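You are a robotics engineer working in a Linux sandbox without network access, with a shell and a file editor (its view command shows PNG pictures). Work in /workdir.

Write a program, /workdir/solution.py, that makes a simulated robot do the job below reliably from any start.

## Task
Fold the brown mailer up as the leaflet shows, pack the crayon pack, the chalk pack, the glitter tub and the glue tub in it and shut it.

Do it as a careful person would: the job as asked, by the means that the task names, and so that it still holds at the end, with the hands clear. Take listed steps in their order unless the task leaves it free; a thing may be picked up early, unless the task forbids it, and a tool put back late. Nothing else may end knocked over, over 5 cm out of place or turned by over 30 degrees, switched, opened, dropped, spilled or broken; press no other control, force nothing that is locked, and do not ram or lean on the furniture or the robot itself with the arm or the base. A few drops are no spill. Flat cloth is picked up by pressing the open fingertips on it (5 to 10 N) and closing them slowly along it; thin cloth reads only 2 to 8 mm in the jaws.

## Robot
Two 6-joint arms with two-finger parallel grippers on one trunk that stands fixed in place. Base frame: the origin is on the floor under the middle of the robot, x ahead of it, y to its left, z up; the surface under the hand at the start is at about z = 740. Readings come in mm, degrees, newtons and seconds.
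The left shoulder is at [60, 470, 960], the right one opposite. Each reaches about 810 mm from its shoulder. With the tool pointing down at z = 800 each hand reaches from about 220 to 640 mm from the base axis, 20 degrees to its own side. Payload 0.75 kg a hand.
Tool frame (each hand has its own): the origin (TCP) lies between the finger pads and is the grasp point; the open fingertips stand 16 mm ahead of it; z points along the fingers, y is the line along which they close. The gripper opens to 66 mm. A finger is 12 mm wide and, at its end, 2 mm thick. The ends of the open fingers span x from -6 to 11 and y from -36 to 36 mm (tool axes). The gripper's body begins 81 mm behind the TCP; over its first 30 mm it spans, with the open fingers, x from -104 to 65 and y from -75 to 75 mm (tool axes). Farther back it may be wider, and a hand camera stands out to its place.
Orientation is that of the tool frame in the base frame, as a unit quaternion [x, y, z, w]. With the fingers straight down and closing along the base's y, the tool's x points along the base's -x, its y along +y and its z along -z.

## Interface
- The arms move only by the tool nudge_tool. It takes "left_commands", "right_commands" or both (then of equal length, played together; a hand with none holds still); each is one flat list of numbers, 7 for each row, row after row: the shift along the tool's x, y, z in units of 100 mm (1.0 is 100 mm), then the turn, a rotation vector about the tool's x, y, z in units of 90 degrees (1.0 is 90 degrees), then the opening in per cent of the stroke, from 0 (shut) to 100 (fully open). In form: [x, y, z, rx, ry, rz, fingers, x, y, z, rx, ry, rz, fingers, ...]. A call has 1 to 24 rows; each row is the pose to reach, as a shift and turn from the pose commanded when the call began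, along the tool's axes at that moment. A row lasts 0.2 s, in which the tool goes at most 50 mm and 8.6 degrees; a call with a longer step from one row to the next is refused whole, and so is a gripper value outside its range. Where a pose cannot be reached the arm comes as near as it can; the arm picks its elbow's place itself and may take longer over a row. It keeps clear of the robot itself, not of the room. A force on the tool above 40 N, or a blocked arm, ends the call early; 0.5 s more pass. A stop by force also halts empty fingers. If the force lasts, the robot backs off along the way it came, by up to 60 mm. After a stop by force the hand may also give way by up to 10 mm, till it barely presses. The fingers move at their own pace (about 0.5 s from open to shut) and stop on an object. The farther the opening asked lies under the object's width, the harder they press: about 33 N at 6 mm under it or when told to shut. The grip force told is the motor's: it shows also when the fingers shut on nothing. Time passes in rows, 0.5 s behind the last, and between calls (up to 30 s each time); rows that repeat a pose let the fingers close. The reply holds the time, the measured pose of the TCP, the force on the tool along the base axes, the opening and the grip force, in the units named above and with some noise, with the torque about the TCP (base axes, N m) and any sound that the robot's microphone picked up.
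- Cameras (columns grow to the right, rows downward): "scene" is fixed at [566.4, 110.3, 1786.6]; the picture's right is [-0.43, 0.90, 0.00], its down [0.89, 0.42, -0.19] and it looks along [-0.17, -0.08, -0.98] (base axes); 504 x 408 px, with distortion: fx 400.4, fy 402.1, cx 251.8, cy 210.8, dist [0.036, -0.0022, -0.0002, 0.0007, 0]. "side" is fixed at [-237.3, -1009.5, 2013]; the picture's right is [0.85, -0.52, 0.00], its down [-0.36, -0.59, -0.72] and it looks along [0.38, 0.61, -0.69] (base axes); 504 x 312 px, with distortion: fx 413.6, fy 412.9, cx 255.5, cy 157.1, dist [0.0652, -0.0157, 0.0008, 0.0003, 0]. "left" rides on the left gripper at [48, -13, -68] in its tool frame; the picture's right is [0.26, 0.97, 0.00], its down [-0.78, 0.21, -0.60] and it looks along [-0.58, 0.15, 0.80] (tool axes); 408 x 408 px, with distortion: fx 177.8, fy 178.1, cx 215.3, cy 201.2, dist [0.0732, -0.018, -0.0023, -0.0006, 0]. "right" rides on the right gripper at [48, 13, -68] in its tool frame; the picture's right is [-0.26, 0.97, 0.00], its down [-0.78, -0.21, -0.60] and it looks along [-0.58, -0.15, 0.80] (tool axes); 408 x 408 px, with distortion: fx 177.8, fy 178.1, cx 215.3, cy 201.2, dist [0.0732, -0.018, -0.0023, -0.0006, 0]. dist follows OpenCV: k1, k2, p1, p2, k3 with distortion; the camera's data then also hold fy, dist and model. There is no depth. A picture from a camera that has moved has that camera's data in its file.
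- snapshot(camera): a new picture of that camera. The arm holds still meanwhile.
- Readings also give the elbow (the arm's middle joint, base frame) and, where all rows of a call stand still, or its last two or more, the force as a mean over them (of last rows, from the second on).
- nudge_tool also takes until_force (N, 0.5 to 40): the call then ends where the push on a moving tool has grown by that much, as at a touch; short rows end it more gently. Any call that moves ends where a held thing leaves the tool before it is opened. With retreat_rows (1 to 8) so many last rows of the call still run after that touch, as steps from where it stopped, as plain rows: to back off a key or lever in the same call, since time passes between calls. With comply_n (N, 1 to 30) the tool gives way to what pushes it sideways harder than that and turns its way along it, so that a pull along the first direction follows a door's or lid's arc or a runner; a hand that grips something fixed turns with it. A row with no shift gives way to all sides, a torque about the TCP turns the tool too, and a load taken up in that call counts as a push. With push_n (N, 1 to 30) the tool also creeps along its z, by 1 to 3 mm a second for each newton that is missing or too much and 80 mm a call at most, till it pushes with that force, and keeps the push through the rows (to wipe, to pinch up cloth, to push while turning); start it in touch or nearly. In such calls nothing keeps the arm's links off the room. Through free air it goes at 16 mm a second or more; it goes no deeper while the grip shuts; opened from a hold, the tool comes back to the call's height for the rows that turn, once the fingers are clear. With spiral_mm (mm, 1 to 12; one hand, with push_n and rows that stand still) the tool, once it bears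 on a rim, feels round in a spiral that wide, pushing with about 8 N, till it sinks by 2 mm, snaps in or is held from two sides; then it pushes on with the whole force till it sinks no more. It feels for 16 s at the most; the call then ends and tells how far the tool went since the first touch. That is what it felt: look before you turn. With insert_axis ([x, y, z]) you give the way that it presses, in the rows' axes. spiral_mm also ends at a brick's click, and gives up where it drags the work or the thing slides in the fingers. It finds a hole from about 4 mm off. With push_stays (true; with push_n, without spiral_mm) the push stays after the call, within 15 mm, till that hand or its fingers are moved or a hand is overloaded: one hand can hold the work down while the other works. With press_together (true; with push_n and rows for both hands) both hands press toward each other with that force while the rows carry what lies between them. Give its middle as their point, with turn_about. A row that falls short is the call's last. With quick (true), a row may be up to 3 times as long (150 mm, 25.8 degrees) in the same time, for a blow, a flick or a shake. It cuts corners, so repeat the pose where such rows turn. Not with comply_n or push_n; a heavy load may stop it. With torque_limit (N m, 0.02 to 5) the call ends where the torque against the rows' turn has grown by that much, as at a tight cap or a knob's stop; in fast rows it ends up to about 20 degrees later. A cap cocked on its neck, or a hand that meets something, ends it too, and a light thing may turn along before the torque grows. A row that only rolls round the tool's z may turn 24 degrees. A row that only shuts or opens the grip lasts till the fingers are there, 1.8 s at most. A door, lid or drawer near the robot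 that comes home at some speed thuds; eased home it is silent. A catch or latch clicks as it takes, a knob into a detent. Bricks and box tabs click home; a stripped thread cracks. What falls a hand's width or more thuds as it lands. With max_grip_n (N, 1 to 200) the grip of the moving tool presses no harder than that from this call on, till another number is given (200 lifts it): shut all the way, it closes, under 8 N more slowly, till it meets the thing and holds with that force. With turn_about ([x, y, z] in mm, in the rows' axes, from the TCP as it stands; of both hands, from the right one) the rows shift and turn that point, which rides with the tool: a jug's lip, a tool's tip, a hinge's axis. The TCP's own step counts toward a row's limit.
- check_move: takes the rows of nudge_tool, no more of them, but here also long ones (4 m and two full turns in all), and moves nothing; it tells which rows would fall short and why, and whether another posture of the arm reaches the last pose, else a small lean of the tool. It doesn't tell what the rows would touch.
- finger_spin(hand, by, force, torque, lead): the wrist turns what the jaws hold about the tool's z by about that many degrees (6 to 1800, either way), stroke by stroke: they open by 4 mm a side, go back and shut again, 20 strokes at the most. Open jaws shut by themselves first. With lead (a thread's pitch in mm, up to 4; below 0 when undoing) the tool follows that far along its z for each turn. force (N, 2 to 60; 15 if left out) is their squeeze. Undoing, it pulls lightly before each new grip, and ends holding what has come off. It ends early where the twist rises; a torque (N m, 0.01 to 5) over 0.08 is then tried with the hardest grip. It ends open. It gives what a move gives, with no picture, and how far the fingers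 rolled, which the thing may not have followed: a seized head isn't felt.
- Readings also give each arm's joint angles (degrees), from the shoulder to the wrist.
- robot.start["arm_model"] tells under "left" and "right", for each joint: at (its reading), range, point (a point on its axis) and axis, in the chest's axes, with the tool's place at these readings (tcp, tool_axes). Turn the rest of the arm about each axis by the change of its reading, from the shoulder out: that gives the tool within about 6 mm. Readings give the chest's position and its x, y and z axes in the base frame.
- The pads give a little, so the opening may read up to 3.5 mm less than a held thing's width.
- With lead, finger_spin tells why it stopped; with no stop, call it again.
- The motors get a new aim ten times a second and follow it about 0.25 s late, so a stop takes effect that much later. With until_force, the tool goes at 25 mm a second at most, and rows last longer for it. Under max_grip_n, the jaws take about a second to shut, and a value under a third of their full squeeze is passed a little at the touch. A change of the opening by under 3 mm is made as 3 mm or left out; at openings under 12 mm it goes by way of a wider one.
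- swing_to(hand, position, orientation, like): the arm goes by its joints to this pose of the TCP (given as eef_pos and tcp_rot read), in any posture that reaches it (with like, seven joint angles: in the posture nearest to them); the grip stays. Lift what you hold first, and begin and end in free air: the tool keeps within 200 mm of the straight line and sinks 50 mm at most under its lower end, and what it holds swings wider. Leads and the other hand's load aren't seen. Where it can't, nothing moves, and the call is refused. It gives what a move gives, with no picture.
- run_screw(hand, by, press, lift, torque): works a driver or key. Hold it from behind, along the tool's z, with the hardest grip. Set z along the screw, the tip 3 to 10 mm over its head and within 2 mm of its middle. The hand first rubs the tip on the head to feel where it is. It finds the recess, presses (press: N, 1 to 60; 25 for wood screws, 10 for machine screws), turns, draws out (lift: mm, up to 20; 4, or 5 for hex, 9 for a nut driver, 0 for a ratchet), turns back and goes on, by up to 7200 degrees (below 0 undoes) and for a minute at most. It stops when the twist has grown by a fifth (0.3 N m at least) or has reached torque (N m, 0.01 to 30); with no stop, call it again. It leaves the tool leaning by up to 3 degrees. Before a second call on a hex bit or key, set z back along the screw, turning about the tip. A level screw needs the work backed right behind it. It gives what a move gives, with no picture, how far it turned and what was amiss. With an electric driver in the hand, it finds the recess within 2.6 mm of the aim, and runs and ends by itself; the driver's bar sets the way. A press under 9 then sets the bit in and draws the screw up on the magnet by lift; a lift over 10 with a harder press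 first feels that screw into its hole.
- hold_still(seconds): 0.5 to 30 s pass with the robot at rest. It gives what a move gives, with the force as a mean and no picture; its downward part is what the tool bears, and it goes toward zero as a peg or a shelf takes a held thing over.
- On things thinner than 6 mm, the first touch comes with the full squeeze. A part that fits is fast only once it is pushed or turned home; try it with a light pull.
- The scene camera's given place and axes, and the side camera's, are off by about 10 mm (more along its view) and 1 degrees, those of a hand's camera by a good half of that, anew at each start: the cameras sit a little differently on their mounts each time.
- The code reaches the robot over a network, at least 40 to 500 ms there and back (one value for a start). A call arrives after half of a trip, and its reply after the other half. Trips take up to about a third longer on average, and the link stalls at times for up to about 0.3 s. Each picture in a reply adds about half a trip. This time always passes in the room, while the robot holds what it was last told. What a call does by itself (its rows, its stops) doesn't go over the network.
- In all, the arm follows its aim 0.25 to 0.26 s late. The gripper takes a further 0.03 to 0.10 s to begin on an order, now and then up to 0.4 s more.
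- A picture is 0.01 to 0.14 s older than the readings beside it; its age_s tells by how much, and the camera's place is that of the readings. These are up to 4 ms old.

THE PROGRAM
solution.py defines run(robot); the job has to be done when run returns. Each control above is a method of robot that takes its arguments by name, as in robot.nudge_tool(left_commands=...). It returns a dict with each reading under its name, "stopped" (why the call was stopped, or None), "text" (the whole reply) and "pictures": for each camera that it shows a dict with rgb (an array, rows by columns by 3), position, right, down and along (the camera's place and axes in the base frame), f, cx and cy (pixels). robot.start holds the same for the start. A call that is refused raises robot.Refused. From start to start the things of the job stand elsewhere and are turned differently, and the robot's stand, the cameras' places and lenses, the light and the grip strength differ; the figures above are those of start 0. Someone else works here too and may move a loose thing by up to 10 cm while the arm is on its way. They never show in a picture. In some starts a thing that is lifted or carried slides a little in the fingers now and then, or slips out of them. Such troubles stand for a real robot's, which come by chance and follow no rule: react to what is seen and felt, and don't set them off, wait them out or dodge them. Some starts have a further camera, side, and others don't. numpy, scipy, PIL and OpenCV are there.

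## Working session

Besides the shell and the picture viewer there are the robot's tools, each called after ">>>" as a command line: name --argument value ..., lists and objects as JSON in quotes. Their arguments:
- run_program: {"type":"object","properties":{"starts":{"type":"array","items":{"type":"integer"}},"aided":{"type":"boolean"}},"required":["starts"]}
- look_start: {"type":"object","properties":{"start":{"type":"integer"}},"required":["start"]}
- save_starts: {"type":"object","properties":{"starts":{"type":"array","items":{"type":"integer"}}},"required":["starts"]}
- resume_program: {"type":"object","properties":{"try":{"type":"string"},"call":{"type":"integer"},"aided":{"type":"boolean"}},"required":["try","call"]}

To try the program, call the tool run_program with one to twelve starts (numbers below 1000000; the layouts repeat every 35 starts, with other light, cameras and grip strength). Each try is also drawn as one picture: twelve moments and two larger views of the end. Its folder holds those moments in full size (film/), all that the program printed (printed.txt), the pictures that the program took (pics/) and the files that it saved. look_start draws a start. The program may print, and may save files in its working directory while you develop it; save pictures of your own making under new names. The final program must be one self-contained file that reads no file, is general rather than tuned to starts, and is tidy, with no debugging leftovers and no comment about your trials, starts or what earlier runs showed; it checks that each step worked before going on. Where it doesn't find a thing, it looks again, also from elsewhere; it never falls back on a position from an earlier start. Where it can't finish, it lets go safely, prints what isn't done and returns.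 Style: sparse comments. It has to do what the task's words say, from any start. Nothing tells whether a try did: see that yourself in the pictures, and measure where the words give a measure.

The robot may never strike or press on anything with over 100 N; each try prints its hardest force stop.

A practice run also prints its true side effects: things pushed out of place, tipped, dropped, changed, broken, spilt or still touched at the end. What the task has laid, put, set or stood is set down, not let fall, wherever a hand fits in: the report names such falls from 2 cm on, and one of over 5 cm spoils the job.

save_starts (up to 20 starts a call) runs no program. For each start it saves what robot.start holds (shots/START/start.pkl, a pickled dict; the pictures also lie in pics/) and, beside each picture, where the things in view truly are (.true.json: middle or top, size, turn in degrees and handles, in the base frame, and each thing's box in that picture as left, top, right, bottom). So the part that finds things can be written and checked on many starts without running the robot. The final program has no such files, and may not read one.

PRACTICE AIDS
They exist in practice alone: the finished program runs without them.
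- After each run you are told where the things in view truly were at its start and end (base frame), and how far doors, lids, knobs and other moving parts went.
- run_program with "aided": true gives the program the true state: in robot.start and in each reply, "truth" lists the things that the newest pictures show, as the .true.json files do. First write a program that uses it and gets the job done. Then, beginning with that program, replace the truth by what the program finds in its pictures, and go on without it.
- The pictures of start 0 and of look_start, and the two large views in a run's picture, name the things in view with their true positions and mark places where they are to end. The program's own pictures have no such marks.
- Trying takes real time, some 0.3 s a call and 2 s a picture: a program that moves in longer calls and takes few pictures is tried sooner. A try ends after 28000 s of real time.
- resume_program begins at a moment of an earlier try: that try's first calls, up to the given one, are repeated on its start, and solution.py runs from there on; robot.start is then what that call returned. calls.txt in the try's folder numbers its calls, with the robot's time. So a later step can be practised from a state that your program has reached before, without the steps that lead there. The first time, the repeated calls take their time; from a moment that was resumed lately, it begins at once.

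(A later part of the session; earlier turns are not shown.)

```bash
cd /workdir && cat src/core.py
```

```text
"""Fold a roll-end mailer, pack four things from the tray into it and shut it.

Lengths are in mm and angles in degrees. The mailer's frame has u to its right,
v from its front wall toward the lid and w up.
"""
import re
from itertools import product

import cv2
import numpy as np
from scipy.ndimage import map_coordinates
from scipy.spatial.transform import Rotation

TABLE = 740.0
OPEN = 66.0
UP = np.array([0.0, 0.0, 1.0])
DOWN = np.diag([-1.0, 1.0, -1.0])
UPPER_ARM, FOREARM, HAND = 305.9, 300.0, 199.7
JOINT_LOW = np.array([-170, -100, 8, -170, 6, -171])
JOINT_HIGH = np.array([170, 68.5, 174, 170, 124, 171])
FRICTION_LAG = np.array([0.1, 0.62, 0.4, 0.1, 0.1, 0.1])
JOINT_STIFFNESS = np.array([69, 265, 260, 60, 115, 60.0])
NO_LOAD = np.zeros(3)


def block(*spans):
    steps = [np.linspace(a, b, int((b - a) / 24) + 2) for a, b in spans]
    return np.stack(np.meshgrid(*steps), -1).reshape(-1, 3)


BODY = np.vstack([block((-28, 28), (-75, 75), (-110, -78)), block((28, 68), (-25, 25), (-95, -68)),
                  block((-125, -28), (-22, 22), (-150, -97)), block((-35, 35), (-30, 30), (-230, -110))])
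FINGER = np.array([(x, y, 16 - h) for h in range(0, 75, 12) for x in (-0.7 - 0.365 * h, 9.3 + 0.2 * h)
                   for y in (0.1 * h, np.interp(h, (0, 36, 56, 76), (2.3, 18, 25, 28)))])


class Failed(Exception):
    pass


# ---------------------------------------------------------------- geometry

def unit(v):
    v = np.asarray(v, float)
    return v / np.linalg.norm(v)


def sin(a):
    return np.sin(np.radians(a))


def cos(a):
    return np.cos(np.radians(a))


def heading(v):
    return np.degrees(np.arctan2(v[1], v[0]))


def wrap(a, period=360):
    return (a + period / 2) % period - period / 2


def spin(vector):
    return cv2.Rodrigues(np.radians(np.asarray(vector, float)))[0]


def rot(axis, angle):
    return spin(unit(axis) * angle)


def turn_between(a, b):
    return Rotation.from_matrix(b @ a.T).as_rotvec(degrees=True)


def tool_axes(along, closing):
    z = unit(along)
    x = unit(np.cross(closing, z))
    return np.column_stack([x, np.cross(z, x), z])


def fingertip(side=0, width=0.0):
    """The end of one finger's pad (side +-1), or the point between both, in the tool frame."""
    return np.array([4.3, side * width / 2, 16.0])


def hand_points(poses, width):
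    finger = FINGER + [0, width / 2, 0]
    points = np.vstack([BODY, finger, finger * [1, -1, 1]])
    return np.vstack([p + points @ axes.T for p, axes, *_ in poses])


def put(local, point, axes):
    """The tool pose that brings a point of the tool frame to a point of the room."""
    return np.asarray(point, float) - axes @ local, axes


# ---------------------------------------------------------------- arms

class Arm:
    """One arm. Poses are true ones: the calibration and the joints' lag are allowed for here."""

    def __init__(self, name, reply):
        self.name = name
        self.sign = -1 if name == "left" else 1
        self.shoulder = np.array([60.0, -470.0 * self.sign, 960.0])
        self.cal = np.zeros(12)
        self.mount = np.zeros(6)
        self.lag = np.column_stack([FRICTION_LAG, np.zeros(6)])
        self.lag_cov = np.array([np.diag([0.25 * b, 0.3]) ** 2 for b in FRICTION_LAG])
        self.drag = np.zeros(6)
        self.opening = OPEN
        self.read(reply)
        self.restart()

    def read(self, reply):
        get = lambda key: np.array(reply[f"{self.name}_{key}"], float)
        self.q = get("joint angles")[[0, 1, 3, 4, 5, 6]]
        self.reading = get("eef_pos"), Rotation.from_quat(get("tcp_rot")).as_matrix()
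        self.force = get("wrist_force")
        self.width = float(get("grip_width"))
        self.squeeze = float(get("grip_force"))

    def restart(self):
        self.sent, self.aim, self.load = self.reading, self.pose, NO_LOAD
        self.drag[:] = 0
        self.lag[:, 1] = 0
        self.lag_cov[:, 1, 1] += 0.25

    @property
    def pose(self):
        return self.correct(self.q, *self.reading, self.cal)

    def tip(self, side=0):
        p, axes = self.pose
        return p + axes @ fingertip(side, self.width)

    def forward(self, q):
        out = np.array([cos(q[0]), self.sign * sin(q[0]), 0])
        upper = out * sin(q[1] + 11.3) + UP * cos(q[1] + 11.3)
        fore = out * sin(q[1] + q[2]) + UP * cos(q[1] + q[2])
        pitch = spin(self.sign * fore * q[3]) @ [-out[1], out[0], 0]
        z = spin(pitch * q[4]) @ fore
        y = spin(self.sign * z * q[5]) @ pitch
        return self.shoulder + UPPER_ARM * upper + FOREARM * fore + HAND * z, tool_axes(z, y)

    def inverse(self, p, axes):
        z = axes[:, 2]
        d = p - HAND * z - self.shoulder
        span = np.linalg.norm(d)
        if not 60 < span < 603:
            return None
        corner = lambda a, b: np.degrees(np.arccos((a * a + span * span - b * b) / (2 * a * span)))
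        swept = lambda a, b, about: np.degrees(np.arctan2(np.cross(a, b) @ about, a @ b))
        out = unit([d[0], d[1], 0])
        slope = np.degrees(np.arccos(d[2] / span))
        upper, lower = slope - corner(UPPER_ARM, FOREARM) - 11.3, slope + corner(FOREARM, UPPER_ARM)
        fore = out * sin(lower) + UP * cos(lower)
        pitch = unit(np.cross(fore, z))
        return np.array([self.sign * heading(d), upper, lower - upper,
                         swept(np.cross(UP, out), pitch, self.sign * fore), swept(fore, z, pitch),
                         swept(pitch, axes[:, 1], self.sign * z)])

    def correct(self, q, p, axes, cal):
        """Where a frame on the hand truly is, given where the motors read it."""
        (p0, a0), (p1, a1), base = self.forward(q), self.forward(q + cal[:6]), spin(cal[9:])
        change = a1 @ a0.T
        return self.shoulder + cal[6:9] + base @ (p1 + change @ (p - p0) - self.shoulder), base @ change @ axes

    def solve(self, p, axes, margin=0):
        base = spin(-self.cal[9:])
        q = self.inverse(self.shoulder + base @ (p - self.shoulder - self.cal[6:9]), base @ axes)
        if q is None:
            return None
        q -= self.cal[:6]
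        return q if np.all((q > JOINT_LOW + margin) & (q < JOINT_HIGH - margin)) else None

    def room(self, poses):
        """How far the worst of these poses is from a joint's limit or the robot's plate; below 0 it won't do."""
        worst = np.inf
        for p, axes, *_ in poses:
            q = self.solve(p, axes)
            if q is None:
                return -1
            body = p + BODY @ axes.T
            plate = np.maximum(body[:, 0] - 186, body[:, 2] - 842).min()
            worst = min(worst, (q - JOINT_LOW).min(), (JOINT_HIGH - q).min(), plate)
        return worst

    def loaded(self, p, axes, load, margin=-1.5):
        """The joints' aim that holds a pose while the fingertips push with a force."""
        q = self.solve(p, axes, margin)
        if q is None or not load.any():
            return q
        tips = np.array([a + b @ fingertip() for a, b in map(self.forward, q + np.vstack([np.zeros(6), 0.01 * np.eye(6)]))])
        levers = (tips[1:] - tips[0]) / 1000 / np.radians(0.01)
        return q + np.degrees(levers @ load / JOINT_STIFFNESS)

    def commands(self, rows):
        """The poses to command, each led by the joints' friction lag, so that the hand follows the rows."""
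        last, drag, out = self.loaded(*self.aim, self.load, -5), self.drag, []
        for p, axes, opening, load in rows:
            q = self.loaded(p, axes, load)
            if q is None:
                raise Failed(f"the {self.name} hand cannot reach {np.round(p)}")
            if last is not None:
                drag = np.clip(drag + (q - last) / 0.15, -1, 1)
            last = q
            out.append((*self.forward(q + self.lag[:, 0] * drag - self.lag[:, 1]), opening, drag))
        return out

    def learn_lag(self, travel):
        sent, reached = self.inverse(*self.sent), self.inverse(*self.reading)
        if sent is None or reached is None or np.abs(reached - sent).max() > 3:
            return
        for j, error in enumerate(reached - sent):
            cov, h = self.lag_cov[j], np.array([-self.drag[j], 1.0])
            cov[1, 1] += (0.05 + min(0.3, 0.0015 * travel)) ** 2
            gain = cov @ h / (h @ cov @ h + 0.1 ** 2)
            self.lag[j] += gain * (error - h @ self.lag[j])
            cov -= np.outer(gain, h @ cov)

    def polar(self, p, axes):
        d = p - HAND * axes[:, 2] - self.shoulder
        local = rot(UP, -heading(d)) @ axes
        across = np.cross(-UP, local[:, 2])
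        size = max(np.linalg.norm(across), 1e-9)
        lean = across / size * np.degrees(np.arctan2(size, -local[2, 2]))
        twist = heading((spin(-lean) @ local @ DOWN)[:, 0])
        return np.array([heading(d), np.hypot(d[0], d[1]), p[2], lean[0], lean[1], twist])

    def unpolar(self, c):
        axes = rot(UP, c[0]) @ spin([c[3], c[4], 0]) @ rot(UP, c[5]) @ DOWN
        rise, radius = c[2] - HAND * axes[2, 2] - self.shoulder[2], c[1]
        while True:
            p = self.shoulder + rot(UP, c[0]) @ [radius, 0, rise] + HAND * axes[:, 2]
            if radius < c[1] - 60 or self.solve(p, axes) is not None:
                return p, axes
            radius -= 3

    def route(self, goal, height=0, opening=None, start=None):
        """Waypoints up to a height, round the shoulder and down to the goal."""
        start, end = self.polar(*(start or self.aim)), self.polar(*goal[:2])
        above = [np.r_[c[:2], max(c[2], height), c[3:]] for c in (start, end)]
        way = []
        for a, b in ((start, above[0]), above, (above[1], end)):
            shift = np.linalg.norm(self.unpolar(b)[0] - self.unpolar(a)[0])
            swing = abs(b[0] + b[5] - a[0] - a[5]) + np.linalg.norm(b[3:5] - a[3:5])
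            n = int(np.ceil(max(shift / 36, swing / 7) - 0.01))
            way += [(*self.unpolar(a + (b - a) * i / n), opening, NO_LOAD) for i in range(1, n + 1)]
        return way[:-1] + [(*goal[:2], opening, NO_LOAD)]


def subdivide(start, way, step, turn):
    """Rows along waypoints (position, axes[, opening[, load]]); what is left out or None stays as it was."""
    p, axes, opening, load = start
    rows = []
    for waypoint in way:
        p1, axes1, opening1, load1 = (*waypoint, None, None)[:4]
        opening, load1 = opening if opening1 is None else opening1, load if load1 is None else load1
        swing = turn_between(axes, axes1)
        n = max(1, int(np.ceil(max(np.linalg.norm(p1 - p) / step, np.linalg.norm(swing) / turn,
                                   np.linalg.norm(load1 - load) / 5))))
        rows += [(p + (p1 - p) * t, spin(swing * t) @ axes, opening, load + (load1 - load) * t)
                 for t in np.arange(1, n + 1) / n]
        p, axes, load = p1, axes1, load1
    return rows


class Rig:
    def __init__(self, robot):
        self.robot = robot
        self.left, self.right = Arm("left", robot.start), Arm("right", robot.start)
        self.arms = self.left, self.right

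    def nudge(self, **arguments):
        reply = self.robot.nudge_tool(**arguments)
        for arm in self.arms:
            arm.read(reply)
        return reply

    def anchor(self, arm):
        """Nudges are relative to the last command: make that a known pose again. Needs free air."""
        p, axes = arm.sent
        q = arm.q
        reply = self.robot.swing_to(hand=arm.name, position=p.tolist(), like=[*q[:2], 0.0, *q[2:]],
                                    orientation=Rotation.from_matrix(axes).as_quat().tolist())
        arm.read(reply)

    def snapshot(self, camera):
        return self.robot.snapshot(camera=camera)["pictures"][camera]

    def move(self, ways, step=42, turn=8, hold=1, free=False, loose=True, **options):
        """Play waypoints for one arm or both. Returns False on a force stop."""
        rows = {arm: subdivide((*arm.aim, arm.opening, arm.load), way, step, turn) for arm, way in ways.items()}
        orders = {arm: self.within_limits(arm, rows[arm]) for arm in rows}
        count = max(map(len, orders.values())) + hold
        for order in orders.values():
            order += order[-1:] * (count - len(order))
        origin = {arm: arm.aim[0] for arm in rows}
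        first = 0
        while first < count:
            size = int(np.ceil((count - first) / np.ceil((count - first) / 24)))
            batch = {arm: order[first:first + size] for arm, order in orders.items()}
            reply = self.nudge(**{f"{arm.name}_commands": self.encode(arm, batch[arm]) for arm in batch}, **options)
            for arm, order in batch.items():
                arm.sent, arm.opening, arm.drag, arm.aim, arm.load = order[-1][:2], *order[-1][2:]
            slip = re.search(r"row (\d+).*left the tool", reply["stopped"] or "")
            if slip and loose:
                size = int(slip[1])
                for arm in batch:
                    arm.sent = arm.reading
            elif reply["stopped"] or "approached as far as" in reply["text"]:
                for arm in batch:
                    arm.restart()
                return False
            first += size
        if free:
            for arm in rows:
                arm.learn_lag(np.linalg.norm(arm.aim[0] - origin[arm]))
        return True

    @staticmethod
    def within_limits(arm, rows):
        last, out = (*arm.sent, arm.opening, NO_LOAD), []
        for row, (p, axes, opening, drag) in zip(rows, arm.commands(rows)):
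            out += [(*piece[:3], drag, row[:2], row[3]) for piece in subdivide(last, [(p, axes, opening)], 49, 8.5)]
            last = p, axes, opening, NO_LOAD
        return out

    @staticmethod
    def encode(arm, order):
        p0, axes0 = arm.sent
        return [float(x) for p, axes, opening, *_ in order
                for x in (*axes0.T @ (p - p0) / 100, *axes0.T @ turn_between(axes0, axes) / 90, 100 * opening / OPEN)]

    def travel(self, goals, height=0, opening=None):
        ways = {arm: arm.route(goal, height, opening) for arm, goal in goals.items()}
        if not self.move(ways, hold=3, free=True):
            raise Failed("a hand was stopped on its way")

    def settle(self, arm, tolerance=0.8, tries=3):
        goal = arm.aim
        for _ in range(tries):
            if np.linalg.norm(arm.pose[0] - goal[0]) < tolerance:
                break
            arm.aim = arm.pose
            self.move({arm: [goal]}, hold=2, free=True)

    def shift(self, arm, by, opening=None, **options):
        return self.move({arm: [(arm.aim[0] + by, arm.aim[1], opening)]}, **options)

    def grip(self, arm, opening, rows=4, **options):
        return self.move({arm: [(*arm.aim, opening)]}, hold=rows, **options)
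```

```bash
cd /workdir && cat src/see.py src/task.py src/dev.py; cat mk.sh; ./mk.sh
```

```text
# ---------------------------------------------------------------- the mailer's shape

def mirrored(half):
    return half + [(-u, v) for u, v in half[::-1]]


def cut_panels():
    """name: (parent, a point on the crease, the flat panel's way out from it, convex outline)"""
    tuck = [(86.3, 244.3), (86.3, 279), (81, 292.5), (67, 298.7)]
    panels = {
        "floor": (None, (0, 61.5), (0, -1), mirrored([(103.3, -62.5), (103.3, 62.5)])),
        "front": ("floor", (0, -61.5), (0, -1), mirrored([(100, -124), (100, -61.5)])),
        "back": ("floor", (0, 61.5), (0, 1), mirrored([(100, 61.5), (100, 124.6)])),
        "lid": ("back", (0, 124.6), (0, 1), mirrored([(92, 124.6), (92, 244.3)])),
        "tuck": ("lid", (0, 244.3), (0, 1), mirrored(tuck)),
    }
    ear = [(100, 65), (155.5, 65), (155.5, 106), (131, 119.7), (100, 122)]
    wing = [(92, 126.5), (103, 130), (115, 136.5), (133, 158), (144.3, 178), (144.3, 217.3), (92, 235.3)]
    for s in (1, -1):
        for name, parent, u, outline in (
                ("outer", "floor", 103.3, [(103.3, -62.7), (166.3, -62.7), (166.3, 62.7), (103.3, 62.7)]),
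                ("top", ("outer", s), 166.3, [(166.3, -58.5), (173.1, -58.4), (173.1, 58.4), (166.3, 58.5)]),
                ("inner", ("top", s), 173.1, [(173.1, -58.4), (232.3, -55.8), (232.3, 55.8), (173.1, 58.4)]),
                ("front ear", "front", 100, [(a, -b) for a, b in ear[::-1]]),
                ("back ear", "back", 100, ear),
                ("wing", "lid", 92, wing)):
            panels[name, s] = parent, (s * u, 0), (s, 0), [(s * a, b) for a, b in outline[::s]]
    return panels


PANELS = cut_panels()
NAMES = list(PANELS)
HALF_THICK = 1.5


def panel_sides(outline):
    a = np.array(outline, float)
    along = np.roll(a, -1, 0) - a
    length = np.linalg.norm(along, axis=1)
    along /= length[:, None]
    return a, along, np.column_stack([along[:, 1], -along[:, 0]]), length


SIDES = [panel_sides(PANELS[name][3]) for name in NAMES]


def edge_samples(spacing=6):
    """Rows of panel, u, v, outward u, outward v, and whether the edge is a slot's."""
    rows = []
    for index, (name, sides) in enumerate(zip(NAMES, SIDES)):
        for corner, along, out, length in zip(*sides):
            n = int((length - 3) / spacing)
            for t in (np.arange(n) + 0.5) / max(n, 1) * (length - 3) + 1.5:
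                u, v = corner + along * t
                notch = name == "front" and abs(u) < 13 and v < -120
                tab = abs(u) > 232 and 20 < abs(v) < 46
                if not notch and not tab:
                    rows.append((index, u, v, *out, 0))
    rows += [(0, s * u, t * v, s * d, 0, 1) for s in (1, -1) for t in (1, -1)
             for u, d in ((92.7, 1), (97.3, -1)) for v in (24, 30, 36, 42)]
    return np.array(rows)


SAMPLES = edge_samples()


class Mailer:
    def __init__(self, x, y, yaw, angles=None, z=TABLE):
        self.x, self.y, self.yaw, self.z = x, y, yaw, z
        self.angles = dict(angles or dict.fromkeys(NAMES, 0.0))
        self.axes = rot(UP, yaw)
        self.u, self.v = self.axes[:, 0], self.axes[:, 1]

    def __call__(self, u, v, w=0.0):
        return np.array([self.x, self.y, self.z]) + self.axes @ [u, v, w]

    def local(self, point):
        return (np.asarray(point) - self(0, 0)) @ self.axes

    def moved(self, dx=0, dy=0, turn=0, dz=0):
        return Mailer(self.x + dx, self.y + dy, self.yaw + turn, self.angles, self.z + dz)

    def bent(self, angles):
        return Mailer(self.x, self.y, self.yaw, {**self.angles, **angles}, self.z)

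    def frames(self):
        """For each panel, the turn and shift from the flat blank's (u, v, 0) to the room."""
        out = {None: (self.axes, self(0, 0, HALF_THICK))}
        for name, (parent, (u, v), (du, dv), _) in PANELS.items():
            axes, origin = out[parent]
            fold, pivot = spin(np.array([dv, -du, 0]) * self.angles[name]), np.array([u, v, 0.0])
            out[name] = axes @ fold, origin + axes @ (pivot - fold @ pivot)
        return np.array([out[n][0] for n in NAMES]), np.array([out[n][1] for n in NAMES])

    def point(self, name, u, v, w=0.0):
        axes, origins = self.frames()
        return origins[NAMES.index(name)] + axes[NAMES.index(name)] @ [u, v, w]

    def distance(self, points):
        """How near the points come to the card."""
        nearest = np.inf
        for axes, origin, (corner, _, normal, _) in zip(*self.frames(), SIDES):
            local = (points - origin) @ axes
            beside = np.maximum((local[:, :2] @ normal.T - (corner * normal).sum(1)).max(1), 0)
            nearest = min(nearest, np.hypot(beside, local[:, 2]).min())
        return nearest - HALF_THICK

    def hits(self, eye, points):
        """How far along each ray (1 at its point) each panel is met; inf where it is missed."""
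        out = []
        for axes, origin, (corner, _, normal, _) in zip(*self.frames(), SIDES):
            start, ray = (eye - origin) @ axes, (points - eye) @ axes
            t = -start[2] / np.where(np.abs(ray[:, 2]) < 1e-6, 1e-6, ray[:, 2])
            spot = start[:2] + t[:, None] * ray[:, :2]
            inside = (spot @ normal.T - (corner * normal).sum(1) < 0.5).all(1)
            out.append(np.where(inside & (t > 0), t, np.inf))
        return np.array(out).T


# ---------------------------------------------------------------- pictures

def sample(image, pixels):
    return map_coordinates(image, [pixels[..., 1], pixels[..., 0]], order=1, mode="nearest")


def dot(a, b):
    return (a * b).sum(-1)


class View:
    def __init__(self, picture, arm=None):
        self.picture, self.arm, self.rgb = picture, arm, picture["rgb"]
        self.given = np.array(picture["position"]), np.column_stack([picture[k] for k in ("right", "down", "along")])
        if arm:
            self.q, self.tool = arm.q.copy(), arm.reading
        smooth = cv2.GaussianBlur(self.rgb.astype(np.float32), (0, 0), 0.7)
        self.warmth = np.log((smooth[..., 0] + 8) / (smooth[..., 2] + 8))
        self.light = smooth.mean(2)
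        self.pose = self.given

    def placed(self, mount, cal=None):
        """The camera's true pose, for an error of its mount and a calibration of its arm."""
        p, axes = self.given
        if not self.arm:
            return p + mount[:3], spin(mount[3:]) @ axes
        tool = self.tool[1]
        return self.arm.correct(self.q, p + tool @ mount[:3], spin(tool @ mount[3:]) @ axes, cal)

    def project(self, points, pose=None):
        p, axes = pose or self.pose
        local = (points - p) @ axes
        depth = np.maximum(local[..., 2], 1e-3)
        x, y = np.clip(local[..., 0] / depth, -2, 2), np.clip(local[..., 1] / depth, -2, 2)
        c = self.picture
        k1, k2, p1, p2 = c.get("dist", np.zeros(4))[:4]
        r2 = np.minimum(x * x + y * y, 3.5)
        k = 1 + k1 * r2 + k2 * r2 * r2
        return np.stack([c["f"] * (x * k + 2 * p1 * x * y + p2 * (r2 + 2 * x * x)) + c["cx"],
                         c.get("fy", c["f"]) * (y * k + 2 * p2 * x * y + p1 * (r2 + 2 * y * y)) + c["cy"]], -1)

    def holds(self, pixels, border=3):
        return ((pixels > border) & (pixels < np.array(self.rgb.shape[1::-1]) - 1 - border)).all(-1)

    def from_above(self, image, corner, size, scale, height):
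        """An image resampled on a level plane; rows run along x and columns along y."""
        x, y = np.meshgrid(*(c + scale * np.arange(n) for c, n in zip(corner, size)), indexing="ij")
        pixels = self.project(np.stack([x, y, np.full_like(x, height)], -1)).astype(np.float32)
        return cv2.remap(image, pixels[..., 0], pixels[..., 1], cv2.INTER_LINEAR)

    def card_or_table(self):
        """+1 for card, -1 for the bare table and 0 for anything dark."""
        bright = self.light > 0.38 * np.percentile(self.light, 90)
        counts, edges = np.histogram(self.warmth[bright], 24, (-0.35, 0.25))
        table = edges[np.convolve(counts, [1, 2, 1], "same").argmax()]
        return (np.clip((self.warmth - table - 0.27) / 0.12, -1, 1) * bright).astype(np.float32)


def peaks(strength, offsets, floor):
    """For each row, the place of the highest peak to a fraction of a step, and whether it counts."""
    rows, best = np.arange(len(strength)), strength.argmax(1)
    top = strength[rows, best]
    near = (best[:, None] + np.arange(-3, 4)).clip(0, len(offsets) - 1)
    weight = np.maximum(strength[rows[:, None], near] - 0.5 * top[:, None], 0) + 1e-9
    return dot(weight, offsets[near]) / weight.sum(1), (top > floor) & (best > 0) & (best < len(offsets) - 1)


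def image_normals(view, pose, points, tangents):
    pixels = view.project(points, pose)
    along = view.project(points + 0.2 * tangents, pose) - pixels
    return pixels, along[:, ::-1] * [-1, 1] / (np.linalg.norm(along, axis=1, keepdims=True) + 1e-9)


class Outline:
    """The card's edges against the table or the room, as found near where a view should show them."""

    def __init__(self, view, mailer, reach):
        eye = view.pose[0]
        index = SAMPLES[:, 0].astype(int)
        axes, origins = (a[index] for a in mailer.frames())
        local = np.column_stack([SAMPLES[:, 1:3], np.zeros(len(index))])
        middle = origins + np.einsum("nij,nj->ni", axes, local)
        out, face = np.einsum("nij,nj->ni", axes[:, :, :2], SAMPLES[:, 3:5]), axes[:, :, 2]
        tangent, distance = np.cross(face, out), np.linalg.norm(middle - eye, axis=1)
        across = np.cross(tangent, middle - eye)
        across *= (np.sign(dot(across, out)) / np.linalg.norm(across, axis=1))[:, None]
        local[:, 2] = np.where(dot(across, face) > 0, 1, -1) * np.where(dot(face, eye - middle) * dot(across, face) > 0, 1.5, 0.8)
        points = middle + face * local[:, 2:]
        pixels, normals = image_normals(view, view.pose, points, tangent)
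        normals *= np.sign(dot(normals, view.project(points + across) - pixels))[:, None]
        beside = mailer.hits(eye, points + across * (0.8 + 2.5 * distance / view.picture["f"])[:, None])
        slot = SAMPLES[:, 5] > 0
        beside[slot, 0] = np.inf
        self.expected = (np.isinf(beside).all(1) & view.holds(pixels) & (dot(across, out) > 0.12)
                         & ~(slot & (distance > 2 * view.picture["f"])))
        offsets = np.arange(-reach - 3, reach + 3.1, 0.5)
        line = pixels[self.expected, None] + normals[self.expected, None] * offsets[:, None]
        warmth, light = sample(view.warmth, line), sample(view.light, line)
        clear = (light[:, 12:] > np.maximum(0.7 * light[:, :-12], 40)) & (warmth[:, :-12] - warmth[:, 12:] > 0.16)
        strength = (warmth[:, 4:-8] - warmth[:, 8:-4]) * cv2.dilate(clear.astype(np.uint8), np.ones((1, 5)))
        found, good = peaks(strength * (1 - 0.3 * (offsets[6:-6] / reach) ** 2), offsets[6:-6], 0.08)
        keep = np.flatnonzero(self.expected)[good]
        self.view, self.index, self.local, self.normals = view, index[keep], local[keep], normals[keep]
        self.pixels = pixels[keep] + self.normals * found[good, None]

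    def misfit(self, frames, pose):
        points = frames[1][self.index] + np.einsum("nij,nj->ni", frames[0][self.index], self.local)
        return dot(self.view.project(points, pose) - self.pixels, self.normals)


def adjust(misfit, x, spread, scale, rounds=3, noise=0.7):
    """Robust least squares with a prior about zero. Returns the parameters and their deviations."""
    for _ in range(rounds):
        error = misfit(x)
        slope = np.column_stack([(misfit(x + 0.02 * e) - error) / 0.02 for e in np.eye(len(x))])
        weight = 1 / (1 + (error / scale) ** 2) / noise ** 2
        normal = slope.T @ (slope * weight[:, None]) + np.diag(spread ** -2.0)
        x = x - np.linalg.solve(normal, slope.T @ (weight * error) + x / spread ** 2)
    return x, np.sqrt(np.diag(np.linalg.inv(normal)))


def match_blank(view, yaws, middle, reach, scale=4.0):
    """The flat blank's best place in a view, and the share of its pattern that agrees."""
    half = 100
    steps = half + int(reach / scale)
    corner = np.array(middle[:2]) - steps * scale
    seen = view.from_above(view.card_or_table(), corner, (2 * steps + 1,) * 2, scale, TABLE + 3)
    best = -1, None
    for yaw in yaws:
        shape = np.zeros((2 * half + 1,) * 2, np.uint8)
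        for corners, *_ in SIDES:
            spots = corners @ rot(UP, yaw)[:2, :2].T / scale + half
            cv2.fillConvexPoly(shape, np.round(spots[:, ::-1] * 16).astype(np.int32), 1, shift=4)
        ring = np.ones((11, 11))
        pattern = cv2.erode(shape, ring) * -0.6 + 2.0 * shape - cv2.dilate(shape, ring)
        score = cv2.matchTemplate(seen, pattern.astype(np.float32), cv2.TM_CCORR) / np.abs(pattern).sum()
        i, j = np.unravel_index(score.argmax(), score.shape)
        if score[i, j] > best[0]:
            best = score[i, j], Mailer(*(corner + scale * (np.array([i, j]) + half)), yaw)
    return best[::-1]


def finger_edges(width):
    """Points and directions along the fingers' outlines, in the tool frame."""
    points, tangents = [], []
    for a, b, n in (((16.5, 17.9, -20), (9.7, 3.2, 13.8), 14), ((7.5, 0.05, 16.3), (1, 0.05, 15.8), 5),
                    ((-1.66, 0.34, 12.95), (-23, 6.3, -45), 16)):
        points.append(np.linspace(a, b, n) + [0, width / 2, 0])
        tangents.append(np.tile(unit(np.subtract(b, a)), (n, 1)))
    points, tangents = np.vstack(points), np.vstack(tangents)
    return np.vstack([points, points * [1, -1, 1]]), np.vstack([tangents, tangents * [-1, 1, -1]])


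def find_mount(views, width):
    """How a hand camera sits on its gripper, from the open fingers in its pictures."""
    view, light = views[0], np.mean([v.light for v in views], 0)
    (p, axes), (eye, look) = view.tool, view.given
    pose = lambda m: (axes.T @ (eye - p) + m[:3], spin(m[3:]) @ axes.T @ look)
    points, tangents = finger_edges(width)
    normals = image_normals(view, pose(np.zeros(6)), points, tangents)[1]
    shifts = np.stack(np.meshgrid(*[np.arange(-20, 20.1, 2)] * 3), -1).reshape(-1, 1, 3)
    pixels = view.project(points - shifts, pose(np.zeros(6)))
    contrast = np.clip(sample(light, pixels + 3 * normals) - sample(light, pixels - 3 * normals), -50, 50)
    inside = view.holds(pixels)
    mount = np.r_[shifts[(dot(contrast, inside) / (inside.sum(1) + 15)).argmax(), 0], 0, 0, 0]
    for reach in (10, 6, 3):
        pixels, normals = image_normals(view, pose(mount), points, tangents)
        offsets = np.arange(-reach - 1, reach + 1.1, 0.5)
        profile = sample(light, pixels[:, None] + normals[:, None] * offsets[:, None])
        found, good = peaks(profile[:, 4:] - profile[:, :-4], offsets[2:-2], 12)
        good &= view.holds(pixels)
        misfit = lambda m: (dot(view.project(points, pose(m)) - pixels, normals) - found)[good]
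        mount = adjust(misfit, mount, np.array([7, 7, 7, 0.5, 0.5, 0.5]), reach / 4, noise=0.4)[0]
    if (np.abs(misfit(mount)) < 1).sum() < 35:
        raise Failed("a hand camera does not show its fingers")
    return mount


ARM_SPREAD = np.array([1, 1, 1, 2.5, 2.5, 3.5, 4, 4, 2, 0.4, 0.4, 0.1])
SCENE_SPREAD = np.array([10, 10, 15, 1, 1, 1.0])


def calibrate(arms, scene, views, blank):
    """Fit both arms' errors, the scene camera's and the blank's place to pictures of the flat blank."""
    for arm in arms:
        arm.mount = find_mount([v for v in views if v.arm is arm], arm.width)
    mounts = {arm: arm.mount for arm in arms}
    spread = np.r_[40, 40, 5, SCENE_SPREAD, np.tile(np.r_[ARM_SPREAD, 0.3, 0.3, 0.3, 0.3, 0.3, 0.3], 2)]
    part = {arm: slice(9 + 18 * i, 27 + 18 * i) for i, arm in enumerate(arms)}

    def placed(view, x):
        if not view.arm:
            return view.placed(x[3:9])
        return view.placed(mounts[view.arm] + x[part[view.arm]][12:], x[part[view.arm]][:12])

    def misfit(x):
        frames = blank.moved(*x[:3]).frames()
        return np.concatenate([o.misfit(frames, placed(o.view, x)) for o in outlines])

    x, outlines = np.zeros(len(spread)), []
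    for view in [scene] + views:
        view.pose = placed(view, x)
        outlines.append(lock_on(view, blank.moved(*x[:3])))
        x = adjust(misfit, x, spread, 6 if len(outlines) < 7 else 3, rounds=2)[0]
    for reach in (5, 3):
        for view in [scene] + views:
            view.pose = placed(view, x)
        outlines = [Outline(view, blank.moved(*x[:3]), reach) for view in [scene] + views]
        x = adjust(misfit, x, spread, 0.7)[0]
    frames = blank.moved(*x[:3]).frames()
    for arm in arms:
        agree = [(np.abs(o.misfit(frames, placed(o.view, x))) < 1).sum() for o in outlines if o.view.arm is arm]
        if sum(n > 40 for n in agree) < 3:
            raise Failed(f"the {arm.name} hand's pictures do not agree on the blank")
        arm.cal, arm.mount = x[part[arm]][:12], mounts[arm] + x[part[arm]][12:]
    return x[3:9], blank.moved(*x[:3])


def lock_on(view, blank):
    """The flat blank's edges in a view whose pose is only roughly known."""
    found = match_blank(view, blank.yaw + np.arange(-9, 10, 3), blank(0, 0), 60)[0]
    back = blank.axes @ found.axes.T
    p, axes = blank(0, 0) + back @ (view.pose[0] - found(0, 0)), back @ view.pose[1]
    pose = lambda m: (p + m[:3], spin(m[3:]) @ axes)
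    m, frames = np.zeros(6), blank.frames()
    for reach in (10, 7, 5, 3):
        view.pose = pose(m)
        outline = Outline(view, blank, reach)
        m = adjust(lambda m: outline.misfit(frames, pose(m)), m, np.array([10, 10, 10, 2.5, 2.5, 2.5]), reach / 4)[0]
    return outline


# ---------------------------------------------------------------- the job

CLEAR = 1010.0


class Job(Rig):
    def __init__(self, robot):
        super().__init__(robot)
        self.box = None
        self.scene_mount = np.zeros(6)

    def park(self, *arms, height=CLEAR):
        self.travel({arm: (np.array([250, -600.0 * arm.sign, CLEAR]), DOWN) for arm in arms}, height, OPEN)

    def go(self, arm, pose, opening=None):
        """Travel by the lowest way that keeps clear of the mailer; the hand may back off along itself at each end."""
        opening = arm.opening if opening is None else opening
        start, best = arm.aim, (-np.inf, None)
        behind = lambda pose, d: (pose[0] - d * pose[1][:, 2], pose[1])
        for height, out, into in sorted(product((0, TABLE + 110, TABLE + 190, CLEAR), (0, 70), (0, 70)),
                                        key=lambda c: max(c[0] - TABLE, 0) + c[1] + c[2]):
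            between = [behind(start, out)] + arm.route(behind(pose, into), height, start=behind(start, out))
            way = between + [pose][:into]
            gap = self.box.distance(hand_points(between, max(opening, arm.opening))) if arm.room(way[1:]) >= 0 else -np.inf
            if gap > best[0]:
                best = gap, way
            if gap >= 16:
                break
        if best[0] < 7:
            raise Failed(f"the {arm.name} hand finds no free way")
        if not self.move({arm: [(*w[:2], opening, NO_LOAD) for w in best[1]]}, hold=2, free=True):
            raise Failed("a hand was stopped on its way")

    def look(self, arm=None):
        view = View(self.snapshot(arm.name if arm else "scene"), arm)
        view.pose = view.placed(arm.mount, arm.cal) if arm else view.placed(self.scene_mount)
        return view

    def survey_poses(self, arm, blank):
        """Hand poses of many orientations, each where its camera shows the most of the blank."""
        start = View(self.robot.start["pictures"][arm.name])
        p, axes = Arm(arm.name, self.robot.start).reading
        eye, look = axes.T @ (start.given[0] - p), axes.T @ start.given[1]
        edges = blank(0, 0) + SAMPLES[:, 1:3] @ blank.axes.T[:2]
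        for twist, outward, sideways, height in ((0, 5, 0, 170), (-55, 30, 20, 110), (-105, 15, -10, 120),
                                                 (0, 40, -15, 90), (55, 10, -25, 110), (105, 30, 10, 120)):
            best = 0, None
            for x in range(290, 521, 38):
                for y in np.arange(-300, 201, 50) + blank.y:
                    p = np.array([x, y, TABLE + height])
                    axes = rot(UP, heading(p - arm.shoulder)) @ spin([sideways, -outward, 0]) @ rot(UP, twist) @ DOWN
                    if arm.solve(p, axes, 8) is None or (p - 120 * axes[:, 2])[0] < 250:
                        continue
                    pose = p + axes @ eye, axes @ look
                    seen = start.holds(start.project(edges, pose), 40) & ((edges - pose[0]) @ pose[1][:, 2] > 0)
                    score = seen @ (1 / np.linalg.norm(edges - pose[0], axis=1))
                    if score > best[0]:
                        best = score, (p, axes)
            if best[1]:
                yield best[1]

    def survey(self):
        for arm in self.arms:
            self.anchor(arm)
        self.park(*self.arms)
        scene = self.look()
        blank, score = match_blank(scene, np.arange(-180, 180, 4), (350, 150), 400)
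        if score < 0.5:
            raise Failed("the flat mailer is not to be seen")
        views = {arm: [] for arm in self.arms}
        for arm in self.arms:
            for pose in list(self.survey_poses(arm, blank)):
                self.travel({arm: pose}, TABLE + 120)
                views[arm].append(self.look(arm))
            self.park(arm, height=0)
        self.scene_mount, self.box = calibrate(self.arms, scene, [v for p in zip(*views.values()) for v in p], blank)
        for arm in self.arms:
            arm.aim = arm.pose

    def refit(self, view, hinges=(), reaches=(12, 8, 5, 3), spread=(6, 6, 2), bend=15):
        """Move the mailer's model onto its outline in a view. What the arm is off by there goes into the model."""
        eye, look = view.pose
        centre = view.arm.tip() if view.arm else eye
        start = self.box.moved(dz=TABLE - self.box.z)
        model = lambda x: start.moved(*x[:4]).bent({n: start.angles[n] + d for n, d in zip(hinges, x[7:])})
        pose = lambda x: (centre + spin(x[4:7]) @ (eye - centre), spin(x[4:7]) @ look)
        spread = np.r_[spread, 1.5, 0.5, 0.5, 0.3, [bend] * len(hinges)]
        x = np.zeros(len(spread))
        for reach in reaches:
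            view.pose = pose(x)
            outline = Outline(view, model(x), reach)
            misfit = lambda x: outline.misfit(model(x).frames(), pose(x))
            x, deviation = adjust(misfit, x, spread, reach / 4)
        self.box = model(x)
        return x, deviation, int((np.abs(misfit(x)) < 1).sum()), int(outline.expected.sum())


# ================================================================ DEV
import pickle, glob, os, time, traceback
np.set_printoptions(precision=1, suppress=True, linewidth=170)
SHORT = lambda k: ''.join(w[0] for w in k[13:].split())


class Spy:
    def __init__(s, robot):
        s.robot, s.start, s.Refused, s.n, s.last = robot, robot.start, robot.Refused, 0, robot.start
        s.truth = {t['name']: t for t in robot.start.get('truth', [])}
        s.fresh = set(s.truth); s.log = []

    def __getattr__(s, name):
        def call(**kw):
            r = getattr(s.robot, name)(**kw)
            s.n += 1
            if 'left_eef_pos' in r: s.last = r
            if name == 'snapshot':
                s.truth.update({t['name']: t for t in r.get('truth', [])}); s.fresh |= {t['name'] for t in r.get('truth', [])}
            else: s.fresh = set()
            if r.get('stopped'): print('STOP', s.n, r['stopped'][:110])
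            for line in r['text'].split('\n'):
                if not line.startswith(('clock', 'left_', 'right_', 'chest', 'left joints', 'right joints', 'taken', 'stopped in', 'stops so far', 'every row')):
                    print('  TXT', s.n, line[:200])
            return r
        return call


def freeze(x):
    if isinstance(x, Mailer): return ('Mailer', x.x, x.y, x.yaw, x.angles, x.z)
    return x


def thaw(x):
    if isinstance(x, tuple) and len(x) and isinstance(x[0], str) and x[0] == 'Mailer': return Mailer(*x[1:])
    return x


def ckpt(job, tag):
    """Call right after a nudge (snapshots in between are fine)."""
    spy = job.robot
    job.nudge(left_commands=[0] * 6 + [float(job.left.opening * 100 / OPEN)])
    st = dict(job={k: freeze(v) for k, v in vars(job).items() if k not in ('robot', 'left', 'right', 'arms')},
              arms=[dict(vars(a)) for a in job.arms], n=spy.n, tag=tag, start=spy.start if spy.n0 == 0 else spy.first, truth=spy.truth)
    pickle.dump(st, open('ck_%09.2f_%d.pkl' % (spy.last['clock'], sum(spy.last['left_eef_pos'])), 'wb'))
    print('CKPT', tag, 'call', spy.n, 't %.0f' % spy.last['clock'])


def restore(robot):
    spy = Spy(robot); spy.n0 = 0
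    job = Job(spy)
    if robot.start['clock'] < 1: return job, None
    near = lambda f: abs(float(os.path.basename(f).split('_')[1]) - robot.start['clock'])
    files = [f for f in sorted(glob.glob('/workdir/runs/*/ck_*.pkl'))[::-1] if near(f) < 3]
    sts = [pickle.load(open(f, 'rb')) for f in files]
    gap = lambda st: sum(np.abs(d['reading'][0] - a.reading[0]).sum() for d, a in zip(st['arms'], job.arms))
    st = min(sts, key=gap)
    print('resumed', st['tag'], 'gap %.1f' % gap(st))
    vars(job).update({k: thaw(v) for k, v in st['job'].items()})
    for a, d in zip(job.arms, st['arms']):
        vars(a).update(d); a.read(robot.start)
        if 'load' not in d: a.opening *= 0.66
    spy.n = spy.n0 = st['n']; spy.first = spy.start = st['start']; spy.truth = {**st['truth'], **spy.truth}
    return job, st['tag']


def truth(job, *cams, tag=''):
    spy = job.robot
    for c in cams or ('scene',): job.look(getattr(job, c, None))
    if not spy.truth: return
    t = spy.truth['brown mailer']
    print(spy.n, tag, ' '.join(SHORT(k) + '=%.0f' % v['now'] for k, v in spy.truth.items() if k in spy.fresh and 'now' in v and abs(v['now']) > 0.5),
          '|', t['centre'], t['yaw'], t['tilt'])


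def sync(job, *cams, tag=''):
    truth(job, *cams, tag=tag)
    T = job.robot.truth; t = T['brown mailer']
    angles = dict(job.box.angles)
    for k in NAMES[1:]:
        side, n = ('', k) if isinstance(k, str) else ('right ' if k[1] > 0 else 'left ', k[0])
        full = 'brown mailer ' + side + {'front': 'front wall', 'back': 'back wall', 'tuck': 'tuck flap', 'outer': 'outer wall', 'top': 'wall top', 'inner': 'inner wall', 'wing': 'lid wing'}.get(n, n)
        if full in job.robot.fresh: angles[k] = T[full]['now']
    angles['floor'] = t['tilt']
    off = getattr(job, 'off', (2, 2, 0.3))
    job.box = Mailer(t['centre'][0] + off[0], t['centre'][1] + off[1], t['yaw'] + off[2], angles)


def show(job, arm, tag='', side=0):
    p, axes = arm.pose
    print(job.robot.n, tag, arm.name[0], 'tip', job.box.local(arm.tip(side)), 'err', (p - arm.aim[0]) @ job.box.axes, 'f', arm.force @ job.box.axes, 'w', arm.width)


LOG = []
_look = Job.look
def logged_look(job, arm=None):
    view = _look(job, arm)
    spy = job.robot
    LOG.append(dict(n=spy.n, cam=arm.name if arm else 'scene', picture=view.picture, pose=view.pose, box=freeze(job.box),
                    truth={k: spy.truth[k] for k in spy.fresh}, arms=[(a.pose, a.width) for a in job.arms]))
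    return view
Job.look = logged_look


MOVES = []
_move = Rig.move
def logged_move(job, ways, **kw):
    ok = _move(job, ways, **kw)
    r = job.robot.last
    for a in ways:
        MOVES.append(dict(n=job.robot.n, arm=a.name, ok=ok, sent=a.sent, reading=a.reading, q=a.q, f=a.force, t=r[a.name + '_wrist_torque'], aim=a.aim, pose=a.pose))
    if not ok: raise Failed('force stop')
    return ok
Rig.move = logged_move


def run(robot):
    job, tag = restore(robot)
    try:
        experiment(job, tag)
    except Exception:
        print(traceback.format_exc()[-900:])
    pickle.dump(LOG, open('log.pkl', 'wb')); pickle.dump(MOVES, open('moves.pkl', 'wb'))
#!/bin/bash
# mk.sh exp.py : dev build
cd /workdir; cat src/core.py src/see.py src/task.py src/prim.py src/dev.py ${1:-exp.py} > solution.py; python3 -c "import ast;ast.parse(open('/workdir/solution.py').read())"
```

>>> resume_program --try "053_start27" --call 137 --aided true

```text
start 27: the program ran to its end; ended at 300 s after 13 calls; force stops 0; side effects: none; picture: runs/060_start27/film.png
truly, at the start (base frame, mm): brown mailer middle [369.0, 146.0, 741.0], turned -89.0 degrees; crayon pack middle [561.0, -310.0, 753.0], turned -171.0 degrees; brown mailer inside top [373.0, 146.0, 743.0], turned -89.0 degrees; chalk pack middle [481.0, -317.0, 753.0], turned -176.0 degrees; glitter tub middle [551.0, -210.0, 756.0], turned -174.0 degrees; glue tub middle [472.0, -218.0, 756.0], turned -174.0 degrees; brown mailer right outer wall middle [371.0, 11.0, 741.0], turned to 0.0 degrees (shut 90.0, open 0.0); brown mailer right wall top middle [372.0, -23.0, 741.0], turned to 0.0 degrees (shut 90.0, open 0.0); brown mailer right front ear middle [280.0, 17.0, 741.0], turned to -0.0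 degrees (shut 90.0, open 0.0); brown mailer right inner wall middle [373.0, -58.0, 741.0], turned to 0.0 degrees (shut 90.0, open 0.0); brown mailer right back ear middle [463.0, 21.0, 741.0], turned to 0.0 degrees (shut 90.0, open 0.0); brown mailer front wall middle [276.0, 145.0, 741.0], turned to 0.0 degrees (shut 90.0, open 0.0); brown mailer back wall middle [462.0, 148.0, 741.0], turned to -0.0 degrees (shut 90.0, open 0.0); brown mailer right lid wing middle [556.0, 34.0, 741.0], turned to 0.0 degrees (shut 90.0, open 0.0); brown mailer lid middle [553.0, 150.0, 741.0], turned to -0.0 degrees (shut 90.0, open 0.0); brown mailer left outer wall middle [366.0, 281.0, 741.0], turned to 0.0 degrees (shut 90.0, open 0.0)
truly, at the end (base frame, mm): brown mailer middle [335.0, 232.0, 742.0], turned -86.0 degrees; crayon pack middle [561.0, -310.0, 753.0], turned -171.0 degrees; brown mailer inside top [339.0, 233.0, 743.0], turned -86.0 degrees; chalk pack middle [481.0, -317.0, 753.0], turned -176.0 degrees; glitter tub middle [551.0, -210.0, 756.0], turned -174.0 degrees; glue tub middle [472.0, -218.0, 756.0], turned -174.0 degrees; brown mailer left inner wall middle [322.0, 435.0, 750.0], turned to 16.2 degrees (shut 90.0, open 0.0); brown mailer left wall top middle [324.0, 402.0, 742.0], turned to -0.0 degrees (shut 90.0, open 0.0); brown mailer left outer wall middle [326.0, 367.0, 742.0], turned to -0.0 degrees (shut 90.0, open 0.0); brown mailer left front ear middle [260.0, 355.0, 771.0], turned to -1.1 degrees (shut 90.0, open 0.0); brown mailer left back ear middle [418.0, 365.0, 742.0], turned to 0.4 degrees (shut 90.0, open 0.0); brown mailer front wall middle [268.0, 228.0, 772.0], turned to 79.8 degrees (shut 90.0, open 0.0); brown mailer left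 lid wing middle [513.0, 359.0, 742.0], turned to 0.3 degrees (shut 90.0, open 0.0); brown mailer back wall middle [428.0, 238.0, 742.0], turned to -0.0 degrees (shut 90.0, open 0.0); brown mailer lid middle [519.0, 244.0, 742.0], turned to 0.0 degrees (shut 90.0, open 0.0); brown mailer tuck flap middle [592.0, 248.0, 766.0], turned to 61.5 degrees (shut 90.0, open 0.0)
truly, parts that move: brown mailer right outer wall turns from 90 (shut) to 0 (open) degrees: 0 at the start, 0 to 0.6 on the way, 0.4 at the end; brown mailer right wall top turns from 90 (shut) to 0 (open) degrees: 0 at the start, 0 to 0.1 on the way, 0.1 at the end; brown mailer right front ear turns from 90 (shut) to 0 (open) degrees: -0 at the start, -5.1 to -0 on the way, -1.1 at the end; brown mailer right inner wall turns from 90 (shut) to 0 (open) degrees: 0 at the start, 0 to 0 on the way, 0 at the end; brown mailer right back ear turns from 90 (shut) to 0 (open) degrees: 0 at the start, 0 to 0.7 on the way, 0.7 at the end; brown mailer front wall turns from 90 (shut) to 0 (open) degrees: 0 at the start, 0 to 139.9 on the way, 79.8 at the end; brown mailer back wall turns from 90 (shut) to 0 (open) degrees: -0 at the start, -0.2 to -0 on the way, -0 at the end; brown mailer right lid wing turns from 90 (shut) to 0 (open) degrees: 0 at the start, 0 to 0.7 on the way, 0.7 at the end
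resumed at S1 gap 0.2
(array([-2.4,  2.7, -0.4, -1.5,  0.3,  0.2,  0. ]), 74)
bears 25.3
145 closed 3.6 l tip [-169.5   -1.6    2.9] err [ 1.6 -1.3 -0.1] f [-1.6 -0.8 23.8] w 61.6
146 tilt l tip [-165.2    0.6    4.2] err [4.6 0.2 0.5] f [-7.1 -8.9 28.7] w 59.6
147  fw=80 liw=42 lfe=-1 tf=62 | [334.0, 232.0, 742.0] -86.0 0
150 prised fw=80 liw=16 lfe=-1 tf=62 | [335.0, 232.0, 742.0] -86.0 0
Traceback (most recent call last):
  File "solution.py", line 1239, in run
    experiment(job, tag)
    ~~~~~~~~~~^^^^^^^^^^
  File "solution.py", line 1252, in experiment
    fork(job, L, s, 80, 36, top=44, width=50)
    ~~~~^^^^^^^^^^^^^^^^^^^^^^^^^^^^^^^^^^^^^
  File "solution.py", line 921, in fork
    job.go(A, s.hand(s.at(top + 22, angle), angle + 3, width), width)
    ~~~~~~^^^^^^^^^^^^^^^^^^^^^^^^^^^^^^^^^^^^^^^^^^^^^^^^^^^^^^^^^^^
  File "solution.py", line 737, in go
    raise Failed(f"the {arm.name} hand finds no free way")
<run_path>.Failed: the left hand finds no free way
```

```bash
cd /workdir && cat old/exp_053.py; cat runs/053_start27/printed.txt | head -60
```

```text
def experiment(job, tag):
    L, R = job.arms
    job.anchor(L)
    if tag == 'front up':
        sync(job, 'left', 'scene')
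        s = Section(job.box, 45, -61.5, (0, -1))
        fork(job, L, s, job.box.angles['front'], 26)
        way = swing(s, 26, 75, 140, 7)
        for _ in range(4):
            way += swing(s, 26, 140, 140, 7) + swing(s, 26, 133, 100, 3) + swing(s, 26, 107, 140, 7)
        job.move({L: way + way[-1:] * 3 + swing(s, 26, 133, 84, 0)}, hold=0); unfork(job, L, 65, 36)
        sync(job, 'left', 'scene', tag='worked')
        prise(job, L, (0, 244.3, (0, 1)), 54.4, 14, 46)
        sync(job, 'left', 'scene', tag='set')
        s = Section(job.box, 0, 244.3, (0, 1)); job.flip = s.flip
        r = scoop(job, L, s, job.box.angles['tuck'], 54.4)
        job.move({L: swing(s, r, 42, 80, 3)}, hold=1); job.box = job.box.bent({'tuck': 80})
        haul(job, L, 328, 240, -88, lift=5)
        s = Section(job.box, 0, 244.3, (0, 1), job.flip)
        job.move({L: swing(s, r, 84, 125, 5) + swing(s, r, 118, 80, 0)}, hold=0); unfork(job, L, 40, 40)
        sync(job, 'left', 'scene', tag='let go'); ckpt(job, 'at S1')
    if tag in ('front up', 'at S1'):
        prise(job, L, (-173.1, 0, (-1, 0)), 59.2, 11, 42, flip=-1)
        sync(job, 'left', 'scene', tag='prised')
        s = Section(job.box, 0, 244.3, (0, 1), job.flip)
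        fork(job, L, s, 80, 36, top=44, width=50)
        job.anchor(R); pin(job, R, 1, 150, -8)
        up, over, back = lid_way(job.box, 36, job.flip)
        job.move({L: up}, step=25, hold=0); unpin(job, R)
        job.move({L: over + over[-1:] * 3 + back}, step=28, hold=0)
        unfork(job, L, 45); job.park(R, height=0)
        sync(job, 'left', 'scene', tag='set'); ckpt(job, 'back up')
        tow(job, L, 385, 215, 85)
        sync(job, 'left', 'scene', tag='turned'); ckpt(job, 'turned')
    pin(job, R, -1, 150, 0)
    prise(job, L, (173.1, 0, (1, 0)), 59.2, 11, 42, flip=-1)
    sync(job, 'left', 'scene', tag='prised'); ckpt(job, 'B prised')
resumed front up gap 0.2
100  rfe=-1 rbe=1 fw=72 lfe=-1 | [365.0, 305.0, 742.0] -16.0 0
110 worked rfe=-1 rbe=1 fw=81 lfe=-1 | [361.0, 303.0, 742.0] -15.0 0
(array([-2.1,  2.2, -0.2, -0.2,  0.1, -0.1,  0. ]), 50)
bears 18.4
118 closed 9.5 l tip [ -1.3 234.8   0.9] err [-1.4 -1.2 -2.4] f [ 1.5  5.3 30.6] w 64.1
119 tilt l tip [ -1.2 234.    2.8] err [-1.5 -2.3 -2.6] f [-1.2  5.8 29.8] w 57.8
120  rbe=1 rlw=1 tf=49 | [365.0, 298.0, 742.0] -14.0 0
123 set rbe=1 rlw=1 tf=21 | [364.0, 298.0, 742.0] -14.0 0
136 let go rbe=1 rlw=1 tf=62 | [328.0, 236.0, 742.0] -88.0 0
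CKPT at S1 call 137 t 275
(array([-2.3,  2.4, -0.3, -1.7,  0.3,  0.2,  0. ]), 74)
bears 22.3
144 closed 3.6 l tip [-169.5    0.1    3. ] err [ 1.3  0.1 -0.1] f [-1.4 -0.7 25.8] w 61.9
145 tilt l tip [-167.8    0.9    4.3] err [2.1 0.6 0.5] f [-8.6 -7.9 31.6] w 59.8
146  fw=80 liw=42 lfe=-1 tf=62 | [331.0, 234.0, 742.0] -87.0 0
149 prised fw=80 liw=16 lfe=-1 tf=62 | [331.0, 234.0, 742.0] -87.0 0
166 set row=1 rfe=-1 rbe=-1 fw=79 bw=67 rlw=1 l=6 lbe=-1 tf=15 | [324.0, 238.0, 741.0] -87.0 0
CKPT back up call 167 t 342
tow 20.0 1 0
176 turned rfe=-1 rbe=-1 fw=81 bw=64 rlw=1 l=6 lfe=-1 lbe=-1 | [384.0, 212.0, 741.0] 84.0 0
CKPT turned call 177 t 365
(array([-1.7,  2.9, -0.3, -1.1, -0. , -0.1,  0. ]), 43)
bears 17.8
190 closed 4.3 l tip [168.8  -0.8   2.2] err [-1.6 -0.5 -0.8] f [ 3.8 -4.8 26.8] w 62.5
191 tilt l tip [169.   -1.1   3.5] err [-0.  -1.1 -0.4] f [ 9.8  6.5 28.6] w 60.5
192  rwt=1 rfe=-1 riw=42 rbe=-1 liw=16 lfe=-1 lbe=-1 | [384.0, 212.0, 742.0] 84.0 0
195 prised rfe=-1 riw=16 rbe=-1 liw=16 lfe=-1 lbe=-1 | [384.0, 212.0, 742.0] 84.0 0
CKPT B prised call 196 t 404
```

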